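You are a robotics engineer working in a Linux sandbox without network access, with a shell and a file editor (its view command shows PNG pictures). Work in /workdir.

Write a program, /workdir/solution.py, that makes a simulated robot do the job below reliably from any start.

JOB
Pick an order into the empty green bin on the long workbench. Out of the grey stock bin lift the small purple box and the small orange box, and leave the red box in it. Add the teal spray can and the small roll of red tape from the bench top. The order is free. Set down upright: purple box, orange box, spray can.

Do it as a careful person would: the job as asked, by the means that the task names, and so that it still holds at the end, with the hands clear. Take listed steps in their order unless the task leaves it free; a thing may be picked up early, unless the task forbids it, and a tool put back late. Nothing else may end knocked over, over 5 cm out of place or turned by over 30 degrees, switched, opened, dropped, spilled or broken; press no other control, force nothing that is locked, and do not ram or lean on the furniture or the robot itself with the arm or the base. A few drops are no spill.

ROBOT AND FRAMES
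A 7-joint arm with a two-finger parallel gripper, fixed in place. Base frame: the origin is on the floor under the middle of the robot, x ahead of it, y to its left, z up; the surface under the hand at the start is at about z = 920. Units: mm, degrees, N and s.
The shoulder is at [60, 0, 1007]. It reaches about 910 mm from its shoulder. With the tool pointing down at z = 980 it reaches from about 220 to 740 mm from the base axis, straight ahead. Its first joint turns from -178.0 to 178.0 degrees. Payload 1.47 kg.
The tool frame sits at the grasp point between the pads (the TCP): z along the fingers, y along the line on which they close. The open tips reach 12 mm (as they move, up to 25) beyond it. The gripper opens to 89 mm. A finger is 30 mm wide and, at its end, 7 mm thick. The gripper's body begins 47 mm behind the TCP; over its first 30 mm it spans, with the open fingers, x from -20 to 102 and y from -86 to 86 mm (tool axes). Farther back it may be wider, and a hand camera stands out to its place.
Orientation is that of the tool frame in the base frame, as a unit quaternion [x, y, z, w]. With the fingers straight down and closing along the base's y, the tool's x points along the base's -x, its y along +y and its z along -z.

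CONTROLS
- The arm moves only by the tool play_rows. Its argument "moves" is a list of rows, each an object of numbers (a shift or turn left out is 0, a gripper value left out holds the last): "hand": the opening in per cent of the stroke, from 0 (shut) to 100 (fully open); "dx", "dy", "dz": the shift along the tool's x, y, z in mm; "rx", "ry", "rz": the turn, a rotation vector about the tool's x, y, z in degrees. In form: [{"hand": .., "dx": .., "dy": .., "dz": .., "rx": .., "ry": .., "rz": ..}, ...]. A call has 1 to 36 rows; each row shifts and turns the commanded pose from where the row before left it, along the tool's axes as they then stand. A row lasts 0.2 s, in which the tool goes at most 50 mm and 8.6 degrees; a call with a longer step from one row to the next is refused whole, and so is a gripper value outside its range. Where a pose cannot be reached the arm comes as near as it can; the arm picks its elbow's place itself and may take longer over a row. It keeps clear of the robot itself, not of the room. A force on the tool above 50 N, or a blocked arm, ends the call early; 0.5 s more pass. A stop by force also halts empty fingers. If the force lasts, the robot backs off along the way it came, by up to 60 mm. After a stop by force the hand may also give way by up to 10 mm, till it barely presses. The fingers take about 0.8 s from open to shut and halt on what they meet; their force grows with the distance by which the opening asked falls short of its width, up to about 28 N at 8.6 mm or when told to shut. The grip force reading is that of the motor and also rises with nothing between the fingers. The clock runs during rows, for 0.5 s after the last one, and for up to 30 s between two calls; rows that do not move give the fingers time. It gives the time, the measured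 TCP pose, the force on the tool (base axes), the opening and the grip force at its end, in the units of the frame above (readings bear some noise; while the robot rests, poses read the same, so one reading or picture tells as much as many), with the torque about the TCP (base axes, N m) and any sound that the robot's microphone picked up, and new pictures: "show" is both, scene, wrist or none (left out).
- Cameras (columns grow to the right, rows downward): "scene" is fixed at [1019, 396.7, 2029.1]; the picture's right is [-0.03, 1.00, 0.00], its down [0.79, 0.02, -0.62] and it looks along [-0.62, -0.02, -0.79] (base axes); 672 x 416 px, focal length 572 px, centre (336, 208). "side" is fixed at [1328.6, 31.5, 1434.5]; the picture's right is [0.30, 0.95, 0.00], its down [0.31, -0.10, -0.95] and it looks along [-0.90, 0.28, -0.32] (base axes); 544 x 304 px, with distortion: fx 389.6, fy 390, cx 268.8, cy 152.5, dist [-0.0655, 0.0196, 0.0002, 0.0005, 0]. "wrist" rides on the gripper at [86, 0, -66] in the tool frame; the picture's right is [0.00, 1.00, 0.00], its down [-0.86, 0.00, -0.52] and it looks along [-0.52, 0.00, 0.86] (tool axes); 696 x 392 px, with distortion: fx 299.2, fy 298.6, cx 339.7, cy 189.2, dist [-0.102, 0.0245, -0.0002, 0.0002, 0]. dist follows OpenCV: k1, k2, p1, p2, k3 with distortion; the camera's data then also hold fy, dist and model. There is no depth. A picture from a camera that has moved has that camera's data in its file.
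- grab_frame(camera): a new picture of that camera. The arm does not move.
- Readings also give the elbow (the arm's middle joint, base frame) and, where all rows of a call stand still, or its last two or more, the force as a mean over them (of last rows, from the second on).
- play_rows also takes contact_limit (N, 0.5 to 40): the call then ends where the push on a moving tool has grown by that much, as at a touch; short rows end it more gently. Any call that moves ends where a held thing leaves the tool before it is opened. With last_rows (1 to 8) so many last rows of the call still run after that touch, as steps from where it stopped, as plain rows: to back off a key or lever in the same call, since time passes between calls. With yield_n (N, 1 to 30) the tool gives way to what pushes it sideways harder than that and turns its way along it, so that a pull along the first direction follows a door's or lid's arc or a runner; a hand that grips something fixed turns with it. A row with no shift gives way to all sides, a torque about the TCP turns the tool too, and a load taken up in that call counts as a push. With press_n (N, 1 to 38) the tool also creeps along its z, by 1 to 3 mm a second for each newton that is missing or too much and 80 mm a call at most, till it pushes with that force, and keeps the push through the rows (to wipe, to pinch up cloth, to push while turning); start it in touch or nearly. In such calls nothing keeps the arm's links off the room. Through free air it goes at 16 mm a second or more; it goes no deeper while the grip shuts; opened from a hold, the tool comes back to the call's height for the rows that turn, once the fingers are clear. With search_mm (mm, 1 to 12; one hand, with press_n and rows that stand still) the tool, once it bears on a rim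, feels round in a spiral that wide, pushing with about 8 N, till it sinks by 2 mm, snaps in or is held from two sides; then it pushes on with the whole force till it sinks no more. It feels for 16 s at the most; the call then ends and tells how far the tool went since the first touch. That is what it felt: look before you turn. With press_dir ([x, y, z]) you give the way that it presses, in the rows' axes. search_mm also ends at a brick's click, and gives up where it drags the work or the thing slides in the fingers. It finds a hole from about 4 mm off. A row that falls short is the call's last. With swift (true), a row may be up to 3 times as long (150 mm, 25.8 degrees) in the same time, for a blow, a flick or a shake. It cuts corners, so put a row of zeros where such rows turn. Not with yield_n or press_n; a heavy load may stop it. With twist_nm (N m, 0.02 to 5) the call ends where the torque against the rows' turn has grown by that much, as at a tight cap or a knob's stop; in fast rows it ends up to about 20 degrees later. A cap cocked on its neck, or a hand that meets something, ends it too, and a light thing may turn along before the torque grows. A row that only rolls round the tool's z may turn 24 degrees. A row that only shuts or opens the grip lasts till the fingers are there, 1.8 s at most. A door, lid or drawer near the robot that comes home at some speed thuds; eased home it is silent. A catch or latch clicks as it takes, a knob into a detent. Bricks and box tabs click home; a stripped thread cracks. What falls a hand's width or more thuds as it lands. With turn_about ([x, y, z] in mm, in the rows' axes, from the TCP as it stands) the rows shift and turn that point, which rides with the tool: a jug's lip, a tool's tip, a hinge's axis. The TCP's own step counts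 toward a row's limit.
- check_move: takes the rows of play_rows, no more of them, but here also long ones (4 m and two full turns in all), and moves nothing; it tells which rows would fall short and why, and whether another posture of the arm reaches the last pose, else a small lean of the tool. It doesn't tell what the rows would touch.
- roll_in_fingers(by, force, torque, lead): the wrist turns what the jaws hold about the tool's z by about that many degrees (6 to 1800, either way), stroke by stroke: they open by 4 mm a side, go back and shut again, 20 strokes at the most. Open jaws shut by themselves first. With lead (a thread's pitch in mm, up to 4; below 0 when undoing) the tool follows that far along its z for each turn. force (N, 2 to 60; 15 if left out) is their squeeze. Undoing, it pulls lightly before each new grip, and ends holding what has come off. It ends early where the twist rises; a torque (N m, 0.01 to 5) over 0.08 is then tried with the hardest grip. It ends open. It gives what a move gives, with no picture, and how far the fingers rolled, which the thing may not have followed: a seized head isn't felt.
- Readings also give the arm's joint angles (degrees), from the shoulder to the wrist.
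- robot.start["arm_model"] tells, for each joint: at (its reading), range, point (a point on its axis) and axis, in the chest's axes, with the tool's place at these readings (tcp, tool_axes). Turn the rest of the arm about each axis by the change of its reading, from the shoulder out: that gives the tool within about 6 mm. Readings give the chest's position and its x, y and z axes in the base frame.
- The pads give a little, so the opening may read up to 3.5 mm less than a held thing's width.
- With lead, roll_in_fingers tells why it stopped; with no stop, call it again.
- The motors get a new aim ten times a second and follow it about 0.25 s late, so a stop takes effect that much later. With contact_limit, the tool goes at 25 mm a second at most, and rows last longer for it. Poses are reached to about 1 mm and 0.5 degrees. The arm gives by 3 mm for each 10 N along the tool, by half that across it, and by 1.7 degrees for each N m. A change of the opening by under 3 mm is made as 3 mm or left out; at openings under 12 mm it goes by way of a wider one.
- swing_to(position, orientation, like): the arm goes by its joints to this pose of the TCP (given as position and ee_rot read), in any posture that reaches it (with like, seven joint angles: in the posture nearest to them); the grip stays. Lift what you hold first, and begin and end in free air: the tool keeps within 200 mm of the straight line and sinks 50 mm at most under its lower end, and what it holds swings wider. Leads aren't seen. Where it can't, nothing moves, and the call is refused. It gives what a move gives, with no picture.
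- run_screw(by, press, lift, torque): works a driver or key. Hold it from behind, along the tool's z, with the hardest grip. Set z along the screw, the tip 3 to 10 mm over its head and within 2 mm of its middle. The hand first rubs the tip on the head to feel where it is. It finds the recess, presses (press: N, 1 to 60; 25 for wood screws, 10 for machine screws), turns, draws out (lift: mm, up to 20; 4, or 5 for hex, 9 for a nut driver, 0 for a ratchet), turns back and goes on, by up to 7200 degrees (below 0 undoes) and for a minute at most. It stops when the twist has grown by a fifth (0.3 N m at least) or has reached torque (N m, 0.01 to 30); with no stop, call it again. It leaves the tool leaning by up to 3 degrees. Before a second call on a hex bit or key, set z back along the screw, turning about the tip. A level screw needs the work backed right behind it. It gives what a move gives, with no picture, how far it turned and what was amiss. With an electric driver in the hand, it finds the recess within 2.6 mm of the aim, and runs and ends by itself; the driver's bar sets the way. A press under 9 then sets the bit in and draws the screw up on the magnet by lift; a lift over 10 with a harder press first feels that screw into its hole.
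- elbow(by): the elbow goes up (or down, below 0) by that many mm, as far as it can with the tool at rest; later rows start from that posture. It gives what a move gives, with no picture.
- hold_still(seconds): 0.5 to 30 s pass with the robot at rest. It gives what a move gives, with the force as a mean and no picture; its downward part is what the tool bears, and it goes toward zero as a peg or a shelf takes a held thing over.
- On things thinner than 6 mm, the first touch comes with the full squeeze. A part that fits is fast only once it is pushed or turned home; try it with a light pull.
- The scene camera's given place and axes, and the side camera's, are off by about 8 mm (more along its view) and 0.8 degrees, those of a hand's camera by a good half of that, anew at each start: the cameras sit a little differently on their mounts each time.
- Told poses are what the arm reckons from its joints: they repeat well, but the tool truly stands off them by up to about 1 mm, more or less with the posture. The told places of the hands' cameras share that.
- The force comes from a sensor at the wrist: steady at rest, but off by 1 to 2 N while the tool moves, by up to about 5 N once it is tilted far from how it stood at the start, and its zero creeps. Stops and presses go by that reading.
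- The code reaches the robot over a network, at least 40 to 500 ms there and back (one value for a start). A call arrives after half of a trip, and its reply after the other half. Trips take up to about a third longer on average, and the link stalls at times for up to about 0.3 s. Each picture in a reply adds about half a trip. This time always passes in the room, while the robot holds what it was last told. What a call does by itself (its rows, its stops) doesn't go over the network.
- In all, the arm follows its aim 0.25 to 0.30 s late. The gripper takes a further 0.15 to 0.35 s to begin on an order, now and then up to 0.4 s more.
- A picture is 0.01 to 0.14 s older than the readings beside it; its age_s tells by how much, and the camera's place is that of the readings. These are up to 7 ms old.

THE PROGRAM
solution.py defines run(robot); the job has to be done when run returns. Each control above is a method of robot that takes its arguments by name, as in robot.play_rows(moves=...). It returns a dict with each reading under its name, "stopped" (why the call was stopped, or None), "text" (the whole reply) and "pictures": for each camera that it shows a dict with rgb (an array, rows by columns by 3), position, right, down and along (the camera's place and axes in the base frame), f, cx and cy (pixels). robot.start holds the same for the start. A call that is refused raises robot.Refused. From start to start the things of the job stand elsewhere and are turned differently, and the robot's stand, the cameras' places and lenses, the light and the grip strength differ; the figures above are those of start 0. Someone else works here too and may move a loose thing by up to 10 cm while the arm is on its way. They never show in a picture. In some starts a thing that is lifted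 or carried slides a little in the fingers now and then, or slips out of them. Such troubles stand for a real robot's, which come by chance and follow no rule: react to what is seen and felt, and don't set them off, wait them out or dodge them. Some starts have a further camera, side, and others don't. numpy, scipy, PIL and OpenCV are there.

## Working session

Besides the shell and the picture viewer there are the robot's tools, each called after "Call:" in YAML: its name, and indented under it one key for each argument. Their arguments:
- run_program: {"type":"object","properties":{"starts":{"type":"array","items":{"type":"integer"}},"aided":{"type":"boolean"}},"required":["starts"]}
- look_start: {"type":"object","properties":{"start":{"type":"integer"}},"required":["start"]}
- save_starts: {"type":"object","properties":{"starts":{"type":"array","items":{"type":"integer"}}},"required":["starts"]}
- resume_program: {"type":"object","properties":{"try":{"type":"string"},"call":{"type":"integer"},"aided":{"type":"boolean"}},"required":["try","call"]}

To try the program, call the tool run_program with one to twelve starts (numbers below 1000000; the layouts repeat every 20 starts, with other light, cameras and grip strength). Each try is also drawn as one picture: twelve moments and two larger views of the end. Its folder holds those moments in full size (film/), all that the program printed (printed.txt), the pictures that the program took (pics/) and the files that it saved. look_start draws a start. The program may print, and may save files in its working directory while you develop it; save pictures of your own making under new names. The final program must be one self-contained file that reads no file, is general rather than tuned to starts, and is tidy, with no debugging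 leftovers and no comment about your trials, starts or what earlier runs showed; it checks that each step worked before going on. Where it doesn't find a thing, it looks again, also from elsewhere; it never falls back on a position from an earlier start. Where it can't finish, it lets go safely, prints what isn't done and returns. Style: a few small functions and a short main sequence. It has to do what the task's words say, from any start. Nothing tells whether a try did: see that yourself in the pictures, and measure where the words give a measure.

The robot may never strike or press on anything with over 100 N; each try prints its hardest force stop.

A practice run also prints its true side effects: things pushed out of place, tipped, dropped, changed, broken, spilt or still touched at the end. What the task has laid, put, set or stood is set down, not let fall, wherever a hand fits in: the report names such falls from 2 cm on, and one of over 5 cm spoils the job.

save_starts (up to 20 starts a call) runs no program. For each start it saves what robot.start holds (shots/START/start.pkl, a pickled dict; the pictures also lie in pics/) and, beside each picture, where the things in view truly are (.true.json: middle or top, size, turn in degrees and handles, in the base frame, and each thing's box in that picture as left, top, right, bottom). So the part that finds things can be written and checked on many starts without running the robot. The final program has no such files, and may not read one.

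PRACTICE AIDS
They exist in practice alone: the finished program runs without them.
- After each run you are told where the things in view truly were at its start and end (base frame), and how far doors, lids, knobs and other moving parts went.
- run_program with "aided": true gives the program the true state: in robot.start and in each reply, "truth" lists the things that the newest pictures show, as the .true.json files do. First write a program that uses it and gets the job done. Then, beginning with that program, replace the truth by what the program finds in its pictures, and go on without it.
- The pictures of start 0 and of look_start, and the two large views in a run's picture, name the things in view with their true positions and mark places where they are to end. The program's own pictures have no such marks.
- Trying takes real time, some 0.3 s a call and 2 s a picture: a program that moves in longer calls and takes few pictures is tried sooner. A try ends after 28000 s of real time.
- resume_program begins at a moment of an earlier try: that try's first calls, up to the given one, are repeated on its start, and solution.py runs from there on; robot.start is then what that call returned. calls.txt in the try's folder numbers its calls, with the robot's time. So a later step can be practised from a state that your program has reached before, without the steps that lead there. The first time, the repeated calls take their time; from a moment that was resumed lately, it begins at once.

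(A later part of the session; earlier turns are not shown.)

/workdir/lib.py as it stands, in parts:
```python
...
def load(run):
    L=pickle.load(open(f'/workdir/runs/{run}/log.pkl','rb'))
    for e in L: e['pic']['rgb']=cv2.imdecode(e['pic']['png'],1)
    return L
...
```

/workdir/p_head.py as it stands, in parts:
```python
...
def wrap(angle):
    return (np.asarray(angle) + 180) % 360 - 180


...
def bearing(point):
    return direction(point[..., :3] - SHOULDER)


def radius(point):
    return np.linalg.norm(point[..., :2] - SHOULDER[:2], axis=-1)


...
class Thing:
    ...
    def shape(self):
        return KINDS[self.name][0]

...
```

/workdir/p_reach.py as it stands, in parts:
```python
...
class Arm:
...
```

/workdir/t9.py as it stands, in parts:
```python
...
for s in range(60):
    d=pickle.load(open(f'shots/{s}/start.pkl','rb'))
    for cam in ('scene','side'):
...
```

```bash
cd /workdir && cat p_reach.py && cat d_spy.py
```

```text
# ---------------------------------------------------------------- the hand and the arm

@cache
def hand_balls(width):
    """Balls (x, y, z and radius in the tool frame) that fill the hand at this opening."""
    pad, tip = width / 2, np.interp(width, [30, 61, 76, 89], [24.5, 20.5, 17, 12])
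    knuckle = [0, np.interp(width, [0, 30, 61, 89], [45, 58, 71, 80]),
               np.interp(width, [0, 30, 61, 89], [-42, -47, -57, -70]), 8]
    side = np.vstack([grid([-11.5, 0, 11.5], [pad + 3.5], tip - np.arange(3.5, 42, 11), [3.5]),
                      grid([0], [pad + 8], tip - np.arange(14, 42, 8), [5]), grid([-7, 7], [pad + 10], [tip - 45], [8]),
                      np.linspace([0, pad + 14, tip - 50, 8], knuckle, 4), np.linspace(knuckle, [0, 45, -85, 8], 3),
                      grid([-10, 5, 20], [10, 41], [-59], [12]), grid([-12, 14], [10, 32], [-85, -112, -140], [21]),
                      grid([-48], [8], [-86, -116], [10]), grid([86, 97], [4], [-71, -87], [11])])
    return np.vstack([side, side * [1, -1, 1, 1], grid([0], [0], [-165, -190, -215, -247], [42]),
                      np.linspace([40, 0, -118, 8], [78, 0, -94, 8], 3)])


def wrist(poses):
    """Where the forearm ends."""
    fingers, out = axes(poses)[..., 2], level(bearing(poses)) + 0.36 * UP
    return poses[..., :3] - 247 * fingers - 76 * unit(out - fingers * (out * fingers).sum(-1, keepdims=True))


def stretch(poses):
    return np.linalg.norm(wrist(poses) - SHOULDER, axis=-1)


def forearm(poses):
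    """Points from the wrist to the elbow."""
    end, distance = wrist(poses), stretch(poses)[..., None]
    along = (end - SHOULDER) / distance
    cosine = np.clip((298 ** 2 + distance ** 2 - 351 ** 2) / (2 * 298 * distance), -1, 1)
    elbow = SHOULDER + 298 * (cosine * along + np.sqrt(1 - cosine ** 2) * unit(UP - along * along[..., 2:]))
    return np.linspace(end, elbow, 6, axis=-2)


def within_reach(poses):
    """The poses, drawn in toward the robot as far as they have to be."""
    poses = np.array(poses, float)
    for _ in range(8):
        poses[..., :3] -= level(bearing(poses)) * np.maximum(stretch(poses) - REACH, 0)[..., None]
    return poses


def raised(poses, by):
    return within_reach(poses + np.multiply.outer(by, [0, 0, 1, 0, 0]))


def between(start, goal, step=35):
    """Poses from start to goal, going round the robot and easing in and out."""
    ends = np.array([start, goal])
    polar = np.c_[bearing(ends), radius(ends), ends[:, 2], wrap(ends[:, 3] - bearing(ends)), ends[:, 4]]
    swing, out, up, roll, tilt = change = polar[1] - polar[0]
    length = np.linalg.norm([np.radians(swing) * radius(ends).max(), out, up])
    count = int(max(length / step, np.hypot(abs(swing) + abs(roll), tilt) / 7)) + 1
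    around, out, up, roll, tilt = (polar[0] + np.outer(np.r_[np.arange(count) + 0.5, count] / count, change)).T
    return within_reach(np.c_[SHOULDER[:2] + level(around)[:, :2] * out[:, None], up, around + roll, tilt])


def viewpoint(spot, twist=0, farthest=540):
    """A pose high over the bench from which the hand's camera looks at this spot."""
    heading, back = bearing(spot) + twist, radius(spot) - np.clip(radius(spot), 340, farthest)
    eye = np.r_[spot[:2] - back * level(heading)[:2], EYE]
    pose = np.r_[eye, heading, CAMERA_LEAN + np.degrees(np.arctan2(back, EYE - spot[2]))]
    return within_reach(pose - np.r_[axes(pose) @ CAMERA, 0, 0])


class Setback(Exception):
    """A step did not work out."""


class Arm:
    def __init__(self, robot):
        self.robot, self.reply = robot, robot.start

    @property
    def width(self):
        return self.reply["gripper_width"]

    @property
    def pose(self):
        _, closing, fingers = Rotation.from_quat(self.reply["ee_rot"]).as_matrix().T
        heading = direction(closing) + 90
        return np.r_[self.reply["position"], heading, np.degrees(np.arctan2(fingers @ level(heading), -fingers[2]))]

    def rows(self, poses):
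        places = np.vstack([self.reply["position"], poses[:, :3]])
        turns = Rotation.from_matrix([Rotation.from_quat(self.reply["ee_rot"]).as_matrix(), *axes(poses)])
        back = turns[:-1].inv()
        steps = np.c_[back.apply(np.diff(places, axis=0)), (back * turns[1:]).as_rotvec(degrees=True)]
        return [dict(zip(("dx", "dy", "dz", "rx", "ry", "rz"), map(float, step))) for step in steps]

    def follow(self, poses, **options):
        """Moves through the poses; returns why it stopped early, if it did."""
        for part in np.array_split(poses, len(poses) // 35 + 1):
            self.reply = self.robot.play_rows(moves=self.rows(part) + [{"dx": 0.0}], **options)
            if self.reply["stopped"]:
                return self.reply["stopped"]

    def grip(self, width):
        self.reply = self.robot.play_rows(moves=[{"hand": min(width / OPENING, 1) * 100.0}, {"dx": 0.0}])


# ---- dev only
import pickle, io, contextlib, time, traceback
np.set_printoptions(precision=1, suppress=True, linewidth=170)
LOG=[];TRUE={};TAG=['start']
NAMES={'rivets box':'purple','wall anchors box':'orange','roofing nails box':'red','starting fluid spray can':'can','electrical tape roll':'tape','green parts bin':'green'}
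class Spy:
    def __init__(s,robot):
        s.robot=robot; s.start=robot.start; s.Refused=robot.Refused; s.n=0; s.take(robot.start)
    def __getattr__(s,name):
        def call(**k):
            s.n+=1; r=getattr(s.robot,name)(**k)
            if name=='check_move': print('   check',r['text'][:200].replace('\n','|'))
            else: s.take(r)
            return r
        return call
    def take(s,r):
        if 'position' in r: s.r=r
        for t in r.get('truth',[]):
            n=NAMES.get(t['name'],t['name']); c=np.array(t.get('centre',t.get('top')))
            if n=='parts bin':
                g=[x for x in r['truth'] if x['name']=='green parts bin']
                if g and np.hypot(*(np.array(g[0]['top'])-c)[:2])<30: continue
                if not g and 'green' in TRUE and np.hypot(*(TRUE['green'][0]-c)[:2])<120: continue
                n='grey'
            if n=='green': c=c+[0,0,57]
            if n in TRUE and 'friction' not in n and np.linalg.norm(TRUE[n][0]-c)>3 and s.r['finger_force']<10: print('   !! moved',n,TRUE[n],'->',c,t.get('yaw'),t.get('tilt'),'t',s.r['t'],'tcp',s.r['position'])
            TRUE[n]=(c,t.get('yaw',0),t.get('tilt',0))
        ex=[l for l in r['text'].split('\n') if l.split(':')[0] not in ('t','position','ee_rot','force','mean force','moment','gripper_width','finger_force','joint angles','elbow',"joints allow a turn about the tool's z of",'chest position','chest axes','taken')]
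        if ex and s.n: print('   TEXT call',s.n,'t',s.r['t'],'|'.join(ex)[:230],s.r['position'],'F',s.r['force'],'w',s.r['gripper_width'])
        for cam,pic in r.get('pictures',{}).items():
            d={k:v for k,v in pic.items() if k!='rgb'}; d['png']=cv2.imencode('.png',pic['rgb'])[1]
            LOG.append(dict(tag=TAG[0],n=s.n,cam=cam,pic=d,true=dict(TRUE),p=np.array(s.r['position']),R=Rotation.from_quat(s.r['ee_rot']).as_matrix(),w=s.r['gripper_width']))
_run=run
def run(robot):
    buf=io.StringIO(); t0=time.process_time()
    try:
        with contextlib.redirect_stdout(buf):
            try: _run(Spy(robot))
            except Exception: traceback.print_exc(file=buf); raise
    finally:
        pickle.dump(LOG,open('log.pkl','wb')); open('out.txt','w').write(buf.getvalue()+f'cpu {time.process_time()-t0:.0f}\n')
        print('\n'.join(l for l in buf.getvalue().split('\n') if l and not l.startswith(' '))[-500:])
```

```bash
cd /workdir && cat aided1.py && cat lib.py && cat t10.py t15.py t19.py && cat d_collect.py
```

```text
import numpy as np, pickle, cv2
from scipy.spatial import cKDTree
from scipy.spatial.transform import Rotation

BENCH=920.; SHOULDER=np.array([60.,0,1007]); UP=np.array([0,0,1.])
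def wrap(a): return (np.asarray(a)+180)%360-180
def bearing(p):
    p=np.asarray(p); return np.degrees(np.arctan2(p[...,1]-SHOULDER[1],p[...,0]-SHOULDER[0]))
def level(a):
    a=np.radians(a); return np.stack([np.cos(a),np.sin(a),0*a],-1)
def axes(pose):
    pose=np.asarray(pose,float); h=level(pose[...,3]); t=np.radians(pose[...,4:5])
    x=h*np.cos(t)+UP*np.sin(t); z=h*np.sin(t)-UP*np.cos(t)
    return np.stack([x,np.cross(z,x),z],-1)
def grid(*a): return np.stack(np.meshgrid(*a,indexing='ij'),-1).reshape(-1,len(a)).astype(float)
def tip(w): return np.interp(w,[0,30,61,76,89],[24.5,24.5,20.5,17,12])
def hand_balls(w):
    h=w/2;t=tip(w); ky,kz=np.interp(w,[0,30,61,89],[45,58,71,80]),np.interp(w,[0,30,61,89],[-42,-47,-57,-70])
    f=[grid([-11.5,-4,4,11.5],[h+3.5],t-np.arange(3.5,42,7),[3.5]),grid([-3,3],[h+8],t-np.arange(14,42,7),[5]),grid([-7,7],[h+10],[t-45],[8]),
       np.linspace([0,h+14,t-50,8],[0,ky,kz,8],5),np.linspace([0,ky,kz,8],[0,45,-85,8],4),
       grid([-10,5,20],[20,41],[-58,-72],[12]),grid([-12,14],[10,32],[-90,-110,-130,-145],[21])]
    f=np.vstack(f)
    return np.vstack([f,f*[1,-1,1,1],grid([-48],[-8,8],[-86,-100,-116],[10]),grid([0],[0],[-165,-190,-215,-247],[42]),
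       grid([86,97],[-5,5],[-71,-87],[11]),np.linspace([40,0,-118,8],[78,0,-94,8],4)])
def arm_balls(poses):
    p=poses[:,:3]; z=axes(poses)[...,2]; a=level(bearing(p))+.36*UP
    n=a-z*(a*z).sum(-1,keepdims=True); n/=np.linalg.norm(n,axis=-1,keepdims=True)
    w=p-247*z-76*n; d=np.linalg.norm(w-SHOULDER,axis=-1,keepdims=True); u=(w-SHOULDER)/d
    v=UP-u*u[:,2:]; v/=np.linalg.norm(v,axis=-1,keepdims=True)
    c=np.clip((298**2+d**2-351**2)/(2*298*d),-1,1); e=SHOULDER+298*(c*u+np.sqrt(1-c*c)*v)
    return np.stack([w+38*n]+[w+(e-w)*s for s in np.linspace(0,1,7)],1),d[:,0]
def clearance(poses,balls,tree):
    pts=poses[:,None,:3]+np.einsum('nij,kj->nki',axes(poses),balls[:,:3])
    d=np.empty(pts.shape[:2])
    for r in np.unique(balls[:,3]):
        k=balls[:,3]==r; d[:,k]=np.minimum(tree.query(pts[:,k],distance_upper_bound=r+18)[0]-r,18)
    arm,_=arm_balls(poses)
    return np.minimum(d.min(1),np.minimum(tree.query(arm,distance_upper_bound=70)[0],70).min(1)-52)
def surface(kind,c,yaw):
    if kind=='bin':
        g=grid(np.arange(-100,101,4),np.arange(-150,151,4),np.linspace(-60,60,21)); g=g[(abs(g[:,0])>=92)|(abs(g[:,1])>=142)]
    elif kind=='box': g=grid(np.linspace(-45,45,19),np.linspace(-30,30,13),np.linspace(-42,42,15))
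    else:
        r,h={'can':(33,100),'tape':(30,9.5),'paint':(52,61)}[kind]
        g=grid(np.arange(0,360,8),np.linspace(5,r,5),np.linspace(-h,h,int(h/3)+1)); g=level(g[:,0])*g[:,1:2]+UP*g[:,2:]
    return g@Rotation.from_euler('z',yaw,degrees=True).as_matrix().T+c
LOG=[];TRUE={}
NAMES={'rivets box':'purple','wall anchors box':'orange','roofing nails box':'red','starting fluid spray can':'can','electrical tape roll':'tape','green parts bin':'green'}
class Arm:
    def __init__(s,robot): s.robot=robot; s.take(robot.start,'start')
    def take(s,r,tag=None):
        if 'position' in r:
            s.r=r; s.p=np.array(r['position'],float); s.R=Rotation.from_quat(r['ee_rot']).as_matrix()
            y=s.R[:,1]; h=np.degrees(np.arctan2(y[0],-y[1])); s.pose=np.r_[s.p,h,np.degrees(np.arctan2(s.R[:,2]@level(h),-s.R[2,2]))]
        for t in r.get('truth',[]):
            n=NAMES.get(t['name'],t['name']); c=np.array(t.get('centre',t.get('top')))
            if n=='parts bin':
                g=[x for x in r['truth'] if x['name']=='green parts bin']
                if g and np.hypot(*(np.array(g[0]['top'])-c)[:2])<30: continue
                if not g and np.hypot(*(TRUE['green'][0]-c)[:2])<120: continue
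                n='grey'
            if n=='green': c=c+[0,0,57]
            if n in TRUE and n!=getattr(s,'held',None) and np.linalg.norm(TRUE[n][0]-c)>3: print('   !! moved',n,TRUE[n],'->',c,t['yaw'],t.get('tilt'),'t',s.r['t'],'tcp',s.p)
            if n==getattr(s,'held',None): print('      held',tag,(s.R.T@(c-s.p)).round(1),t['yaw'],t.get('tilt'),'w',s.r['gripper_width'],'F',s.r['force'],s.r['moment'],'z',s.p[2],'t',s.r['t'])
            TRUE[n]=(c,t['yaw'],t.get('tilt',0))
        if r.get('stopped'): print('   STOP',tag,r['text'].replace('\n','|') if 'as much as was asked' not in r['stopped'] else 'touch',s.p,r['force'])
        ex=[l for l in r['text'].split('\n') if l.split(':')[0] not in ('t','position','ee_rot','force','mean force','moment','gripper_width','finger_force','joint angles','elbow',"joints allow a turn about the tool's z of",'chest position','chest axes','taken')]
        if ex and not r.get('stopped'): print('   TEXT',ex)
        for cam,pic in r.get('pictures',{}).items():
            d={k:v for k,v in pic.items() if k!='rgb'}; d['png']=cv2.imencode('.png',pic['rgb'])[1]
            LOG.append(dict(tag=tag,cam=cam,pic=d,true=dict(TRUE),p=s.p,R=s.R,w=s.r['gripper_width']))
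    def path(s,goal,step,turn):
        a=s.pose.copy(); b=np.array(goal,float); a[3]=wrap(a[3]-bearing(a)); b[3]=wrap(b[3]-bearing(b))
        ang=np.hypot(abs(b[3]-a[3])+abs(wrap(bearing(a)-bearing(b))),b[4]-a[4])
        n=int(np.ceil(max(1,np.linalg.norm((b-a)[:3])/step,ang/turn)))
        v=np.minimum(np.minimum(np.arange(1,n+3),np.arange(n+2,0,-1)),2.) if step>10 else np.ones(n)
        P=a+(b-a)*(np.cumsum(v)/v.sum())[:,None]; P[:,3]+=bearing(P)
        return P
    def rows(s,P):
        p,R=s.p,s.R; out=[]
        for q,Q in zip(P[:,:3],axes(P)):
            out.append(dict(zip(('dx','dy','dz','rx','ry','rz'),map(float,np.r_[R.T@(q-p),Rotation.from_matrix(R.T@Q).as_rotvec(degrees=True)])))); p,R=q,Q
        return out
    def go(s,goal,step=30,width=None,tag=None,show=None,**kw):
        rows=s.rows(s.path(goal,step,6))+[{'dx':0.}]
        if width is not None: rows[0]['hand']=float(min(100,width/.89))
        while rows:
            k=dict(kw)
            if show and len(rows)<=36: k['show']=show
            s.take(s.robot.play_rows(moves=rows[:36],**k),tag); rows=rows[36:]
            if s.r['stopped']: return False
        e=np.linalg.norm(s.p-goal[:3])
        if e>3: print('   short',tag,e,s.r['joint angles'])
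        return True
    def grip(s,w,tag=None,show=None):
        s.take(s.robot.play_rows(moves=[{'hand':float(min(100,w/.89))},{'dx':0.},{'dx':0.}],**({'show':show} if show else {})),tag)
def world(skip):
    pts=[]
    for n,(c,yaw,tilt) in TRUE.items():
        k='bin' if n in('green','grey') else 'box' if n in('purple','orange','red') else 'can' if n.endswith('spray can') or n=='can' else 'tape' if n=='tape' else 'paint' if 'quart' in n else None
        if k and n!=skip: pts.append(surface(k,c,yaw))
    return cKDTree(np.vstack(pts))
def back(poses,d):
    P=np.array(poses,float); P[...,:3]-=axes(P)[...,2]*d; return P
def best(P,w,tree,cost,ap=(0,25,60),lift=0):
    _,d=arm_balls(P); d2=np.maximum(arm_balls(back(P,70))[1],arm_balls(P+[0,0,lift,0,0])[1]); rel=abs(wrap(P[:,3]-bearing(P)))
    ok=(d<642)&(d2<642)&(d>220)&(rel<150); P,cost=P[ok],(cost+rel/60+np.maximum(d-620,0)/10)[ok]
    if not len(P): return None
    o=np.argsort(cost); bs=(1e9,None,None)
    for k in np.array_split(o,len(o)//20+1):
        if cost[k[0]]>bs[0]: break
        c=np.min([clearance(back(P[k],a),hand_balls(w),tree) for a in ap],0); tot=cost[k]+np.maximum(12-c,0)**2/15; i=np.argmin(tot)
        if tot[i]<bs[0]: bs=(tot[i],P[k[i]],c[i])
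    print('   best',bs[1].round(),'clear',bs[2].round(1)); return bs[1] if bs[2]>0 else None
def view(c,dist,heading,lean=0):
    P=np.r_[0,0,0,heading,31+lean]; R=axes(P); P[:3]=c-R@(np.array([86,0,-66])+dist*np.array([-.52,0,.855])); return P
def within(P):
    P=np.array(P,float)
    while arm_balls(P[None])[1][0]>635: P[:3]-=5*level(bearing(P))
    return P
def high(arm,goal,z,**kw):
    a=arm.pose.copy(); b=np.array(goal,float); a[2]=max(a[2],z); b[2]=max(b[2],z)
    ok=arm.go(within(a),tag='up',show=kw.get('show')) if a[2]-arm.pose[2]>5 else True
    return arm.go(within(b),**kw) and ok
def stereo(arm,P,tag):
    high(arm,P,1300,tag=tag+'0',show='wrist'); P=arm.pose.copy(); R=arm.R.copy()
    d=np.array([.855,0,.52])
    for i,o in enumerate(([0,35,0],d*-35,[0,-35,0],d*35)):
        arm.go(np.r_[P[:3]+R@o,P[3:]],tag=tag+str(i+1),show='wrist')
SLOTS={'tape':(22,0),'purple':(32,75),'orange':(0,-75),'can':(-48,15)}
def job(arm):
    for n in ('green','purple'):
        c=TRUE[n][0]; high(arm,view(np.r_[c[:2],BENCH],480,bearing(c)),1300,tag='survey_'+n,show='both')
    c=TRUE['can'][0]; r=np.hypot(*(c-SHOULDER)[:2])
    stereo(arm,within(view(np.r_[c[:2],1020],400,bearing(c),15 if r<750 else 30)),'stereo')
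    for n in ('tape','purple','orange','can'):
      for attempt in range(3):
        arm.held=None
        c=TRUE[n][0]
        if n!='can': high(arm,view(c,1340-c[2],bearing(c)),1230,tag='look_'+n,show='both',width=89)
        for again in range(3):
            c,yaw,tilt=TRUE[n]
            if tilt>20: print('lying',n); G=None; break
            if n=='tape': g=grid([0],[0],[15],np.arange(0,360,10),[0,10,20,-10]); w=76; cost=abs(g[:,4])/5; g[:,2]+=abs(g[:,4])*.2
            elif n=='can': g=grid([0],[0],[70,78,86],np.arange(0,360,10),np.arange(0,75,5)); w=89; cost=abs(g[:,4])/10+(g[:,2]-70)/8
            else: g=grid([0],[0],42.5-np.array([5,10,15,20,25]),[yaw,yaw+180],np.arange(-20,41,5)); w=74; cost=abs(g[:,4])/10+g[:,2]/5
            g[:,:3]+=c; G=best(g,w,world(n),cost,lift=60 if n=='can' else 135)
            if G is None: break
            pre=back(G,{'tape':130,'can':75}.get(n,75))
            high(arm,pre,1200,width=w,tag='over_'+n,show='wrist'); arm.go(pre,tag='pre_'+n,show='both')
            if np.linalg.norm(TRUE[n][0]-c)<4: break
        if G is None: print('NO GRASP',n); break
        arm.go(back(G,35),tag='near_'+n,show='wrist')
        if np.linalg.norm(TRUE[n][0]-c)>4: arm.go(pre); continue
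        arm.go(G,step=5,contact_limit=10,tag='down'); arm.held=n; arm.grip(0,'grip_'+n,'wrist')
        print('   joints',arm.r['joint angles'],arm.r['finger_force'])
        if arm.r['gripper_width']<40: arm.held=None; arm.grip(w); arm.go(pre,show='both'); continue
        dz=G[2]-c[2]+{'tape':9.5,'can':100}.get(n,42.5)
        ok=arm.go(within(G+[0,0,25,0,0]),step=8,tag='lift_'+n,show='wrist')
        ok=ok and arm.go(within(G+[0,0,135,0,0]),tag='rim_'+n)
        ok=ok and arm.go(within(np.r_[G[:2],1145+dz,G[3:]]),tag='up_'+n,show='both')
        for again in range(3):
            if not ok: break
            b,byaw,_=TRUE['green']; u,v=SLOTS[n]; p=b+level(byaw)*u+level(byaw+90)*v
            g=grid([p[0]],[p[1]],[923+dz],[byaw,byaw+180] if n in('purple','orange') else np.arange(0,360,10),[G[4]])
            D=best(g,arm.r['gripper_width']+8,world(n),np.zeros(len(g)),ap=(0,))
            if D is None: print('NO PLACE'); return
            ok=arm.go(within(np.r_[D[:2],1145+dz,D[3:]]),tag='carry_'+n,show='both')
            ok=ok and arm.go(np.r_[D[:2],1060+dz,D[3:]],tag='above_'+n,show='wrist')
            if np.linalg.norm(TRUE['green'][0]-b)<4: break
        ok=ok and arm.go(D+[0,0,20,0,0],step=15,tag='low_'+n,show='wrist')
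        if not ok:
            arm.take(arm.robot.play_rows(moves=[{'dx':0.}]*4,show='both'),'lost_'+n); arm.held=None; arm.grip(89); continue
        arm.go(D-[0,0,8,0,0],step=2,contact_limit=5,tag='touch_'+n,show='wrist'); print('   joints',arm.r['joint angles'],'dz',arm.p[2]-D[2])
        arm.grip(arm.r['gripper_width']+9,'open_'+n); arm.held=None; pass
        arm.go(np.r_[arm.p[:2],max(1130,arm.p[2]+70),arm.pose[3:]],step=20,tag='left_'+n,show='wrist'); print(n,'placed',TRUE[n])
        break
    c=TRUE['green'][0]; high(arm,view(np.r_[c[:2],BENCH],460,bearing(c)),1280,tag='end',show='both',width=89)
def run(robot):
    import io,contextlib
    buf=io.StringIO()
    try:
        with contextlib.redirect_stdout(buf): job(Arm(robot))
    finally: pickle.dump(LOG,open('log.pkl','wb')); open('out.txt','w').write(buf.getvalue())
import pickle,time,sys,glob
for f in ('p_head.py','p_vision.py','p_reach.py'): exec(open('/workdir/'+f).read())
np.set_printoptions(precision=1,suppress=True,linewidth=170)
N={'purple':'purple box','orange':'orange box','red':'red box','can':'spray can','tape':'tape','green':'green bin','grey':'grey bin'}
def load(run):
    L=pickle.load(open(f'/workdir/runs/{run}/log.pkl','rb'))
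    for e in L: e['pic']['rgb']=cv2.imdecode(e['pic']['png'],1)
    return L
def truth(e,n):
    c,yaw,tilt=e['true'][n]; return Thing(N[n],np.array(c,float)+(0.5 if n in('purple','orange','red','tape') else 0)*UP,turn(UP*yaw))
def draw(im,view,t,col=(0,255,255)):
    p,_,f,b=borders(t.name); eye=t.local(view.position); P=p[(f@eye>(p*f).sum(1))&~(b@eye>(p*b).sum(1))]@t.axes.T+t.centre
    for u in view.pixels(P):
        if abs(u).max()<3000: cv2.circle(im,tuple(np.round(u*16).astype(int)),12,col,-1,cv2.LINE_AA,4)
from lib import *
import os
RUNS=sorted(glob.glob('runs/0[01][8901]_start*')); RUNS=[r[5:] for r in RUNS if r[5:8] in('008','009','010','011') and not r.endswith('43')]
if __name__=='__main__':
    M={}
    for run in RUNS:
        L=load(run); W={e['tag']:e for e in L if e['cam']=='wrist'}
        t0=time.time(); a=calibrate([W[k]['pic'] for k in ('start','green0','mid','stock0')]); t1=time.time()
        b=calibrate([W[k]['pic'] for k in ('start','green0','green2','mid','stock0','stock2','tape0','can0') if k in W])
        M[run]=(a,b); print(run,a.round(2),(a-b).round(2),round(t1-t0,1))
    pickle.dump(M,open('mounts2.pkl','wb'))
from t10 import *
from multiprocessing import Pool
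M=pickle.load(open('mounts2.pkl','rb'))
def scans(run,L=None):
    L=L or load(run); W={e['tag']:e for e in L if e['cam']=='wrist'}
    return {k:[View(W[k+i]['pic'],M[run][0]) for i in '01324'] for k in('green','stock','tape','can') if k+'0' in W}
def job(run): return {k:stereo_points(v).astype(np.float32) for k,v in scans(run).items()}
if __name__=='__main__':
    with Pool() as p: pickle.dump(dict(zip(RUNS,p.map(job,RUNS))),open('clouds.pkl','wb'))
import pickle,numpy as np
from scipy.spatial import cKDTree
D=pickle.load(open('feats.pkl','rb'))
# rim of the orange can, the near paint can, the level's top, the first roll (frame of the purple box)
def test(name,rule,cell=8,least=3):
    bad=[];gap=[]
    for run,A in D.items():
        c1,u2,u4,far,med,inv=A[:,4:].T; k=rule(c1,u2,u4,far,med)
        c,i,n=np.unique(np.round(A[k,:3]/cell),axis=0,return_index=True,return_counts=True); B=A[k][i[n>=least]]
        zone=(B[:,0]>-290)&(B[:,1]>-200)&(B[:,1]<700)
        bad.append(((B[:,3]>25)&zone).sum())
        G=A[(A[:,3]<8)&(A[:,0]>-440)&(A[:,1]>-100)&(A[:,1]<640)&(A[:,2]>60)][::40]
        d=cKDTree(B[:,:3]).query(G[:,:3])[0]; gap.append(np.percentile(d,[90,99]))
    print(name,'false cells',sorted(map(int,bad)),'gap90/99',np.mean(gap,0).round(1),np.max(gap,0).round(1))
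test('base',lambda c1,u2,u4,far,med:c1<12)
for t in (1.1,1.2,1.35,1.5):
    test(f'u2 {t}',lambda c1,u2,u4,far,med:u2>t*c1)
    test(f'u4 {t}',lambda c1,u2,u4,far,med:u4>t*c1)
    test(f'far {t}',lambda c1,u2,u4,far,med:far>t*c1)
for t in (1.5,2,2.5): test(f'med {t}',lambda c1,u2,u4,far,med:med>t*c1)

def run(robot):
    arm=Arm(robot)
    def go(pose,tag,show='wrist'):
        TAG[0]=tag; a=arm.pose; path=between(a,pose)
        if a[2]<1250:
            b=raised(a,1280-a[2]); path=np.r_[between(a,b),between(b,pose)]
        arm.follow(path[:-1]) if len(path)>35 else None
        arm.follow(path[-1:] if len(path)>35 else path,show=show)
    def scan(pose,tag,show='wrist'):
        go(pose,tag+'0',show); R=axes(pose); d=np.array([.855,0,.52])
        for i,o in enumerate((np.array([0,35,0]),-35*d,np.array([0,-35,0]),35*d)): go(pose+np.r_[R@o,0,0],tag+str(i+1))
    floor=lambda c:np.r_[c[:2],BENCH]
    g=floor(TRUE.get('green',[np.array([353.,260,0])])[0]); s=floor((TRUE['purple'][0]+TRUE['orange'][0])/2)
    scan(viewpoint(g,60),'green','both')
    go(viewpoint((g+s)/2,0),'mid')
    scan(viewpoint(s,-30),'stock','both')
    if 'tape' in TRUE: scan(viewpoint(TRUE['tape'][0]),'tape')
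    scan(viewpoint(TRUE['can'][0],0,400),'can')
```

View /workdir/start0/pics/000_scene.png

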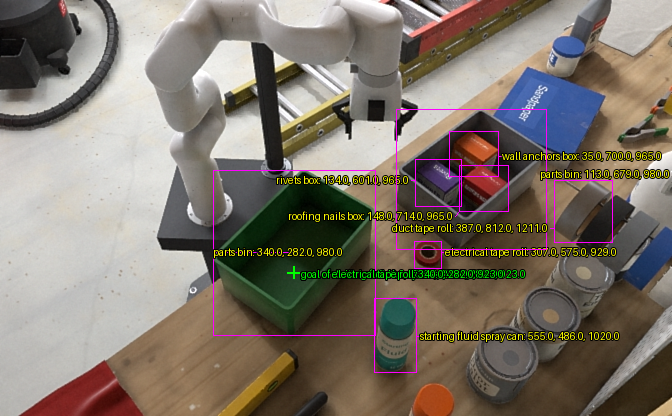

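```bash
cd /workdir && cat > lay.py <<'E'
import pickle,cv2,numpy as np
ims=[]
for s in range(20):
    d=pickle.load(open(f'shots/{s}/start.pkl','rb')); im=d['pictures']['scene']['rgb'][:,:,::-1].copy()
    im=cv2.resize(im[40:,100:],None,fx=.72,fy=.72,interpolation=cv2.INTER_AREA); cv2.putText(im,str(s),(5,25),0,.8,(0,255,255),2); ims.append(im)
h=min(i.shape[0] for i in ims);w=min(i.shape[1] for i in ims)
cv2.imwrite('v/lay.png',np.vstack([np.hstack([i[:h,:w] for i in ims[r*4:r*4+4]]) for r in range(5)]))
E
python lay.py; ls runs | tr '\n' ' '; cat sheet.py; cat t13.py
```

```text
002_start16 003_start0 003_start1 003_start3 004_start0 004_start1 004_start3 004_start4 004_start5 004_start7 004_start8 004_start9 007_start10 007_start11 007_start12 007_start13 007_start14 007_start15 007_start16 007_start17 007_start18 007_start20 007_start21 007_start23 008_start2 008_start6 009_start41 009_start45 009_start49 010_start51 010_start52 010_start53 010_start55 010_start57 011_start40 011_start43 011_start44 011_start47 011_start48 011_start50 011_start54 011_start56 011_start58 011_start59 012_start40 013_start45 import pickle,sys,cv2,numpy as np
def sheet(run,tags,cam='wrist',out='v/s.png',cols=2,sc=1):
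    L=pickle.load(open(f'runs/{run}/log.pkl','rb')); ims=[]
    for e in L:
        if e['cam']==cam and any(str(e['tag']).startswith(t) for t in tags):
            im=cv2.imdecode(e['pic']['png'],1)[:,:,::-1].copy(); cv2.putText(im,str(e['tag']),(5,20),0,.6,(0,255,255),2); ims.append(cv2.resize(im,None,fx=sc,fy=sc,interpolation=cv2.INTER_AREA))
    while len(ims)%cols: ims.append(ims[0]*0)
    cv2.imwrite(out,np.vstack([np.hstack(ims[i:i+cols]) for i in range(0,len(ims),cols)]))
if __name__=='__main__': sheet(sys.argv[1],sys.argv[2].split(','),*(sys.argv[3:4]),cols=int(sys.argv[4]) if len(sys.argv)>4 else 2,sc=float(sys.argv[5]) if len(sys.argv)>5 else 1)
from t10 import *
from multiprocessing import Pool
M=pickle.load(open('mounts2.pkl','rb'))
def job(run):
    L=load(run); out=[]
    for e in L:
        if e['tag'] not in('start','green0','mid','stock0','tape0','can0') or (e['cam']!='wrist' and e['tag']!='start'): continue
        v=View(e['pic'],M[run][0] if e['cam']=='wrist' else np.zeros(6))
        for n in ('green','purple','orange','red','tape','can'):
            if n not in L[-1]['true']: continue
            T=truth(L[-1],n); t0=time.process_time(); f=find([v],N[n],rests(N[n])[:2 if n=='can' else 1]); dt=time.process_time()-t0
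            if f is None: out.append((run,e['cam'],e['tag'],n,0,999,0,dt,None)); continue
            out.append((run,e['cam'],e['tag'],n,f.score,np.linalg.norm((f.centre-T.centre)[:2]),abs(wrap(2*(direction(f.axes[:,0])-direction(T.axes[:,0]))))/2,dt,f))
    return out
if __name__=='__main__':
    with Pool() as p: R=sum(p.map(job,RUNS),[])
    pickle.dump(R,open('t13.pkl','wb'))
    for n in ('green','purple','orange','red','tape','can'):
        for cam in ('wrist','scene','side'):
            r=[x for x in R if x[3]==n and x[1]==cam]; lim=15 if cam=='wrist' else 45
            g=np.array([x[4] for x in r if x[5]<lim]); b=np.sort([x[4] for x in r if x[5]>=lim])[::-1]
            print(n,cam,'good',len(g),np.percentile(g,[0,10,50,90]).round(2).tolist(),'bad',len(b),b[:6].round(2).tolist(),'t',np.mean([x[7] for x in r]).round(2))
    for n,tag in (('green','green0'),('purple','stock0'),('orange','stock0'),('red','stock0'),('tape','tape0'),('can','can0')):
        r=[x for x in R if x[3]==n and x[2]==tag]; print(n,'err',np.sort([x[5] for x in r]).round(1).tolist(),'ang',np.max([x[6] for x in r]).round(1),'minscore',min(x[4] for x in r).round(2))
```

View /workdir/v/lay.png

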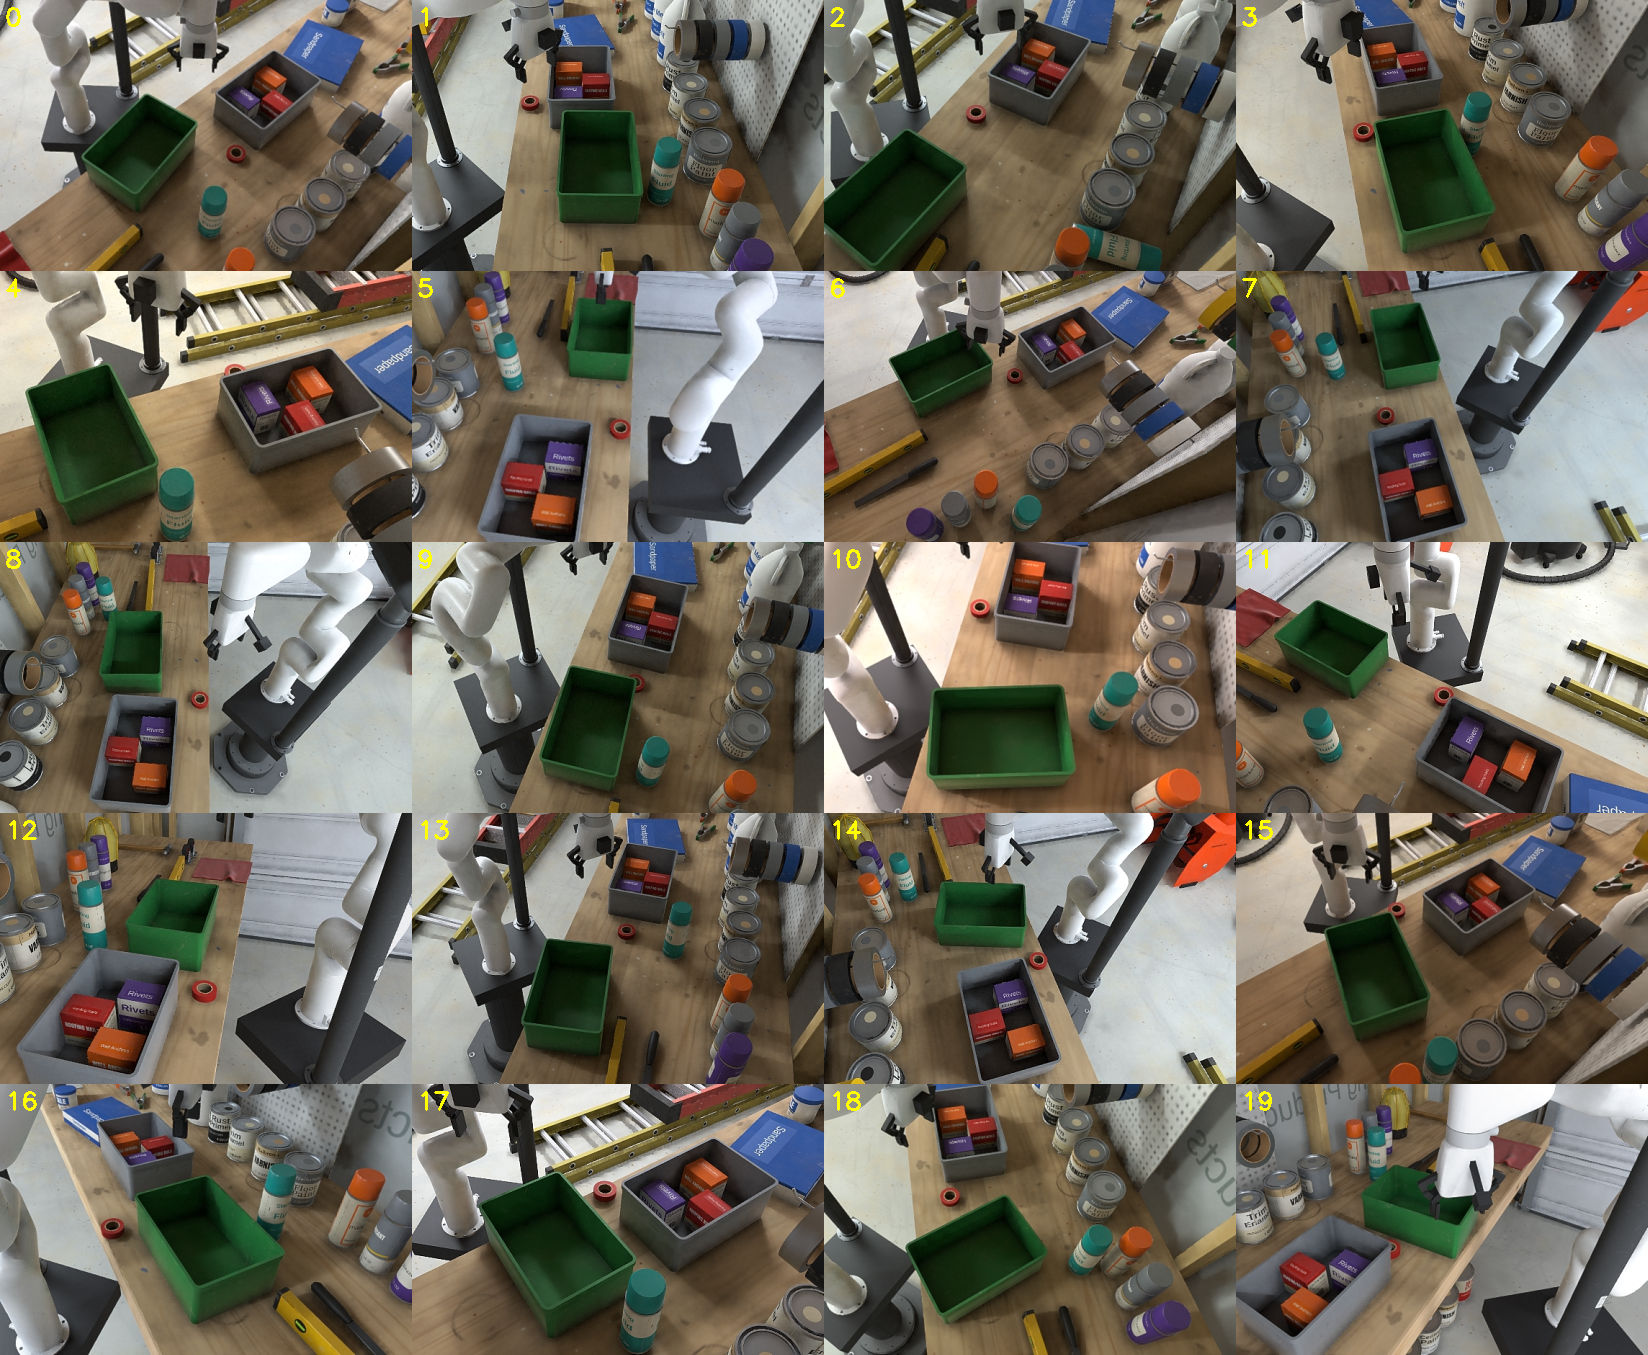

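```bash
cd /workdir && head -c 1500 runs/012_start40/out.txt; echo; echo ----; head -c 1500 runs/011_start43/out.txt; echo ----; head -c 1200 runs/013_start45/out.txt; python - <<'E'
from lib import *
P=[]
for s in range(60):
    d=pickle.load(open(f'shots/{s}/start.pkl','rb'))
    class R: start=d
    p=Arm(R).pose; P.append([s,radius(p),bearing(p),p[2],wrap(p[3]-bearing(p)),p[4],d['gripper_width'],d['joint angles'][6]])
P=np.array(P); print(P[:20]); print(P.min(0),P.max(0)); print(d.keys())
E
```

```text
 t0 tw0 r260: b30:1390/1637r b50:1390/1637r b70:1390/1637r b85:1390/1637r b100:1250/1497B b115:1100/1347B b130:1100/1347B!
   would fall short: row 26, 27, 28, 29, 30, 31, 32 (row 26: the arm would meet the robot's body; short by 6.0 mm and 0.0 degrees; no clear posture reaches the last pose from here)
 t0 tw0 r340: b30:1360/1607r b50:1360/1607r b70:1360/1607r b85:1360/1607r b100:1330/1577B b115:1220/1467B b130:1100/1347B!
 t0 tw0 r420: b30:1320/1567r b50:1320/1567r b70:1320/1567r b85:1320/1567r b100:1320/1567r b115:1220/1467B b130:1100/1347B!
 t0 tw0 r500: b30:1260/1507r b50:1260/1507r b70:1260/1507r b85:1260/1507r b100:1260/1507r b115:1100/1347B b130:1100/1347B!
 t0 tw0 r580: b30:1180/1427r b50:1180/1427r b70:1180/1427r b85:1180/1427r b100:1180/1427r b115:1100/1347B b130:1100/1347B!
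 t31 tw0 r260: b30:ok b50:ok b70:ok b85:ok b100:1260/1433B b115:1100/1273B b130:1100/1273B!
 t31 tw0 r340: b30:ok b50:ok b70:ok b85:ok b100:1280/1453B b115:1240/1413B b130:1100/1273B!
 t31 tw0 r420: b30:ok b50:ok b70:ok b85:ok b100:1340/1513B b115:1250/1423B b130:1100/1273B!
 t31 tw0 r500: b30:ok b50:ok b70:ok b85:ok b100:ok b115:1280/1453B b130:1100/1273B!
 t31 tw0 r580: b30:1360/1533r b50:1360/1533r b70:1360/1533r b85:1360/1533r b100:1360/1533r b115:1250/1423B b130:1100/1273B!
 t55 tw0 r260: b30:ok b50:ok b70:ok b85:ok b100:1380/1459B b115:1100/1179B b130:1100/1179B!
 t55 tw0 r340: b30:ok b50:ok b70:ok b85:ok b100:1340/1419B b115:1100/1179B b130:1100/1179B!
 t55 tw0 r420: b30:ok b50:ok b70:ok 
----
   TEXT call 1 t 0.8 out of reach, approached as far as the arm can: row 1 (row 1: the arm would meet the robot's body; short by 8.0 mm and 0.0 degrees) [-100.2, 379.2, 1241.6] F [-0.1, 0.2, -0.3] w 88.8
   TEXT call 2 t 1.7 out of reach, approached as far as the arm can: row 1 (row 1: the arm would meet the robot's body; short by 10.0 mm and 0.0 degrees)|the wrist leant on something, up to 4 N [-100.3, 379.2, 1241.6] F [0.2, -0.2, -0.3] w 88.8
   TEXT call 3 t 2.5 out of reach, approached as far as the arm can: row 1 (row 1: the arm would meet the robot's body; short by 10.0 mm and 0.0 degrees)|the wrist leant on something, up to 6 N [-100.3, 379.2, 1241.6] F [0.1, 0.1, -0.1] w 88.8
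   TEXT call 4 t 3.4 out of reach, approached as far as the arm can: row 1 (row 1: the arm would meet the robot's body; short by 10.0 mm and 0.0 degrees)|the wrist leant on something, up to 8 N [-100.3, 379.2, 1241.6] F [0.2, 0.0, -0.1] w 88.8
   TEXT call 5 t 4.3 out of reach, approached as far as the arm can: row 1 (row 1: the arm would meet the robot's body; short by 10.0 mm and 0.0 degrees)|the wrist leant on something, up to 9 N [-100.3, 379.2, 1241.6] F [0.2, -0.1, -0.2] w 88.8
   TEXT call 6 t 5.2 out of reach, approached as far as the arm can: row 1 (row 1: the arm would meet the robot's body; short by 10.0 mm and 0.0 degrees)|the wrist leant on something, up to 10 N [-100.3, 379.2, 1241.6] F [0.3, 0.0, -0.2] w 88.8
   TEXT call 7 t 6.0 out of reach, approached as far as the arm can: row ----
refused it found no way there; nothing moved
refused it found no way there; nothing moved
refused it found no way there; nothing moved
refused it found no way there; nothing moved
cpu 0
[[   0.   449.8   75.6 1179.4  104.5   -0.1   88.8 -104.5]
 [   1.   365.1   56.  1238.8  124.     0.    88.8 -124. ]
 [   2.   434.8   66.3 1242.3  113.7    0.    88.7 -113.7]
 [   3.   368.1   71.7 1249.5  108.3   -0.1   88.7 -108.5]
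 [   4.   367.6   70.8 1224.1  109.2    0.    88.7 -109.4]
 [   5.   415.6  -40.3 1161.8 -140.     0.1   88.8  140.6]
 [   6.   456.8   46.  1166.3  134.     0.    88.8 -134.1]
 [   7.   340.2   33.9 1256.3  146.     0.    88.9 -141.1]
 [   8.   351.9   76.8 1241.2  103.2    0.    88.8 -103.4]
 [   9.   372.5   99.1 1218.1   81.    -0.    88.8  -81.1]
 [  10.   440.5   97.8 1170.8   82.2    0.    88.7  -82.3]
 [  11.   359.3   61.9 1253.3  118.1    0.    88.7 -118.2]
 [  12.   340.    19.1 1262.9  160.9   -0.    88.7 -147.2]
 [  13.   359.8   51.3 1228.   128.7    0.    88.9 -128.8]
 [  14.   332.2   45.5 1180.3  134.5    0.    88.8 -134.2]
 [  15.   318.3   34.2 1179.7  145.8    0.    88.8 -137.4]
 [  16.   425.    54.5 1198.9  125.5   -0.    88.8 -126.6]
 [  17.   316.2   50.2 1263.7  129.8    0.    88.9 -130.7]
 [  18.   387.9   78.4 1214.7  101.6    0.    88.8 -101.7]
 [  19.   377.5   87.2 1177.9   92.9   -0.1   88.8  -93.1]]
[   0.   265.1  -40.3 1157.3 -147.9   -0.1   88.7 -147.2] [  59.   480.5  112.9 1263.9  162.9    0.3   89.   146.2]
dict_keys(['stopped', 'text', 't', 'position', 'ee_rot', 'force', 'moment', 'gripper_width', 'finger_force', 'joint angles', 'elbow', 'chest position', 'chest axes', 'pictures', 'arm_model'])
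```

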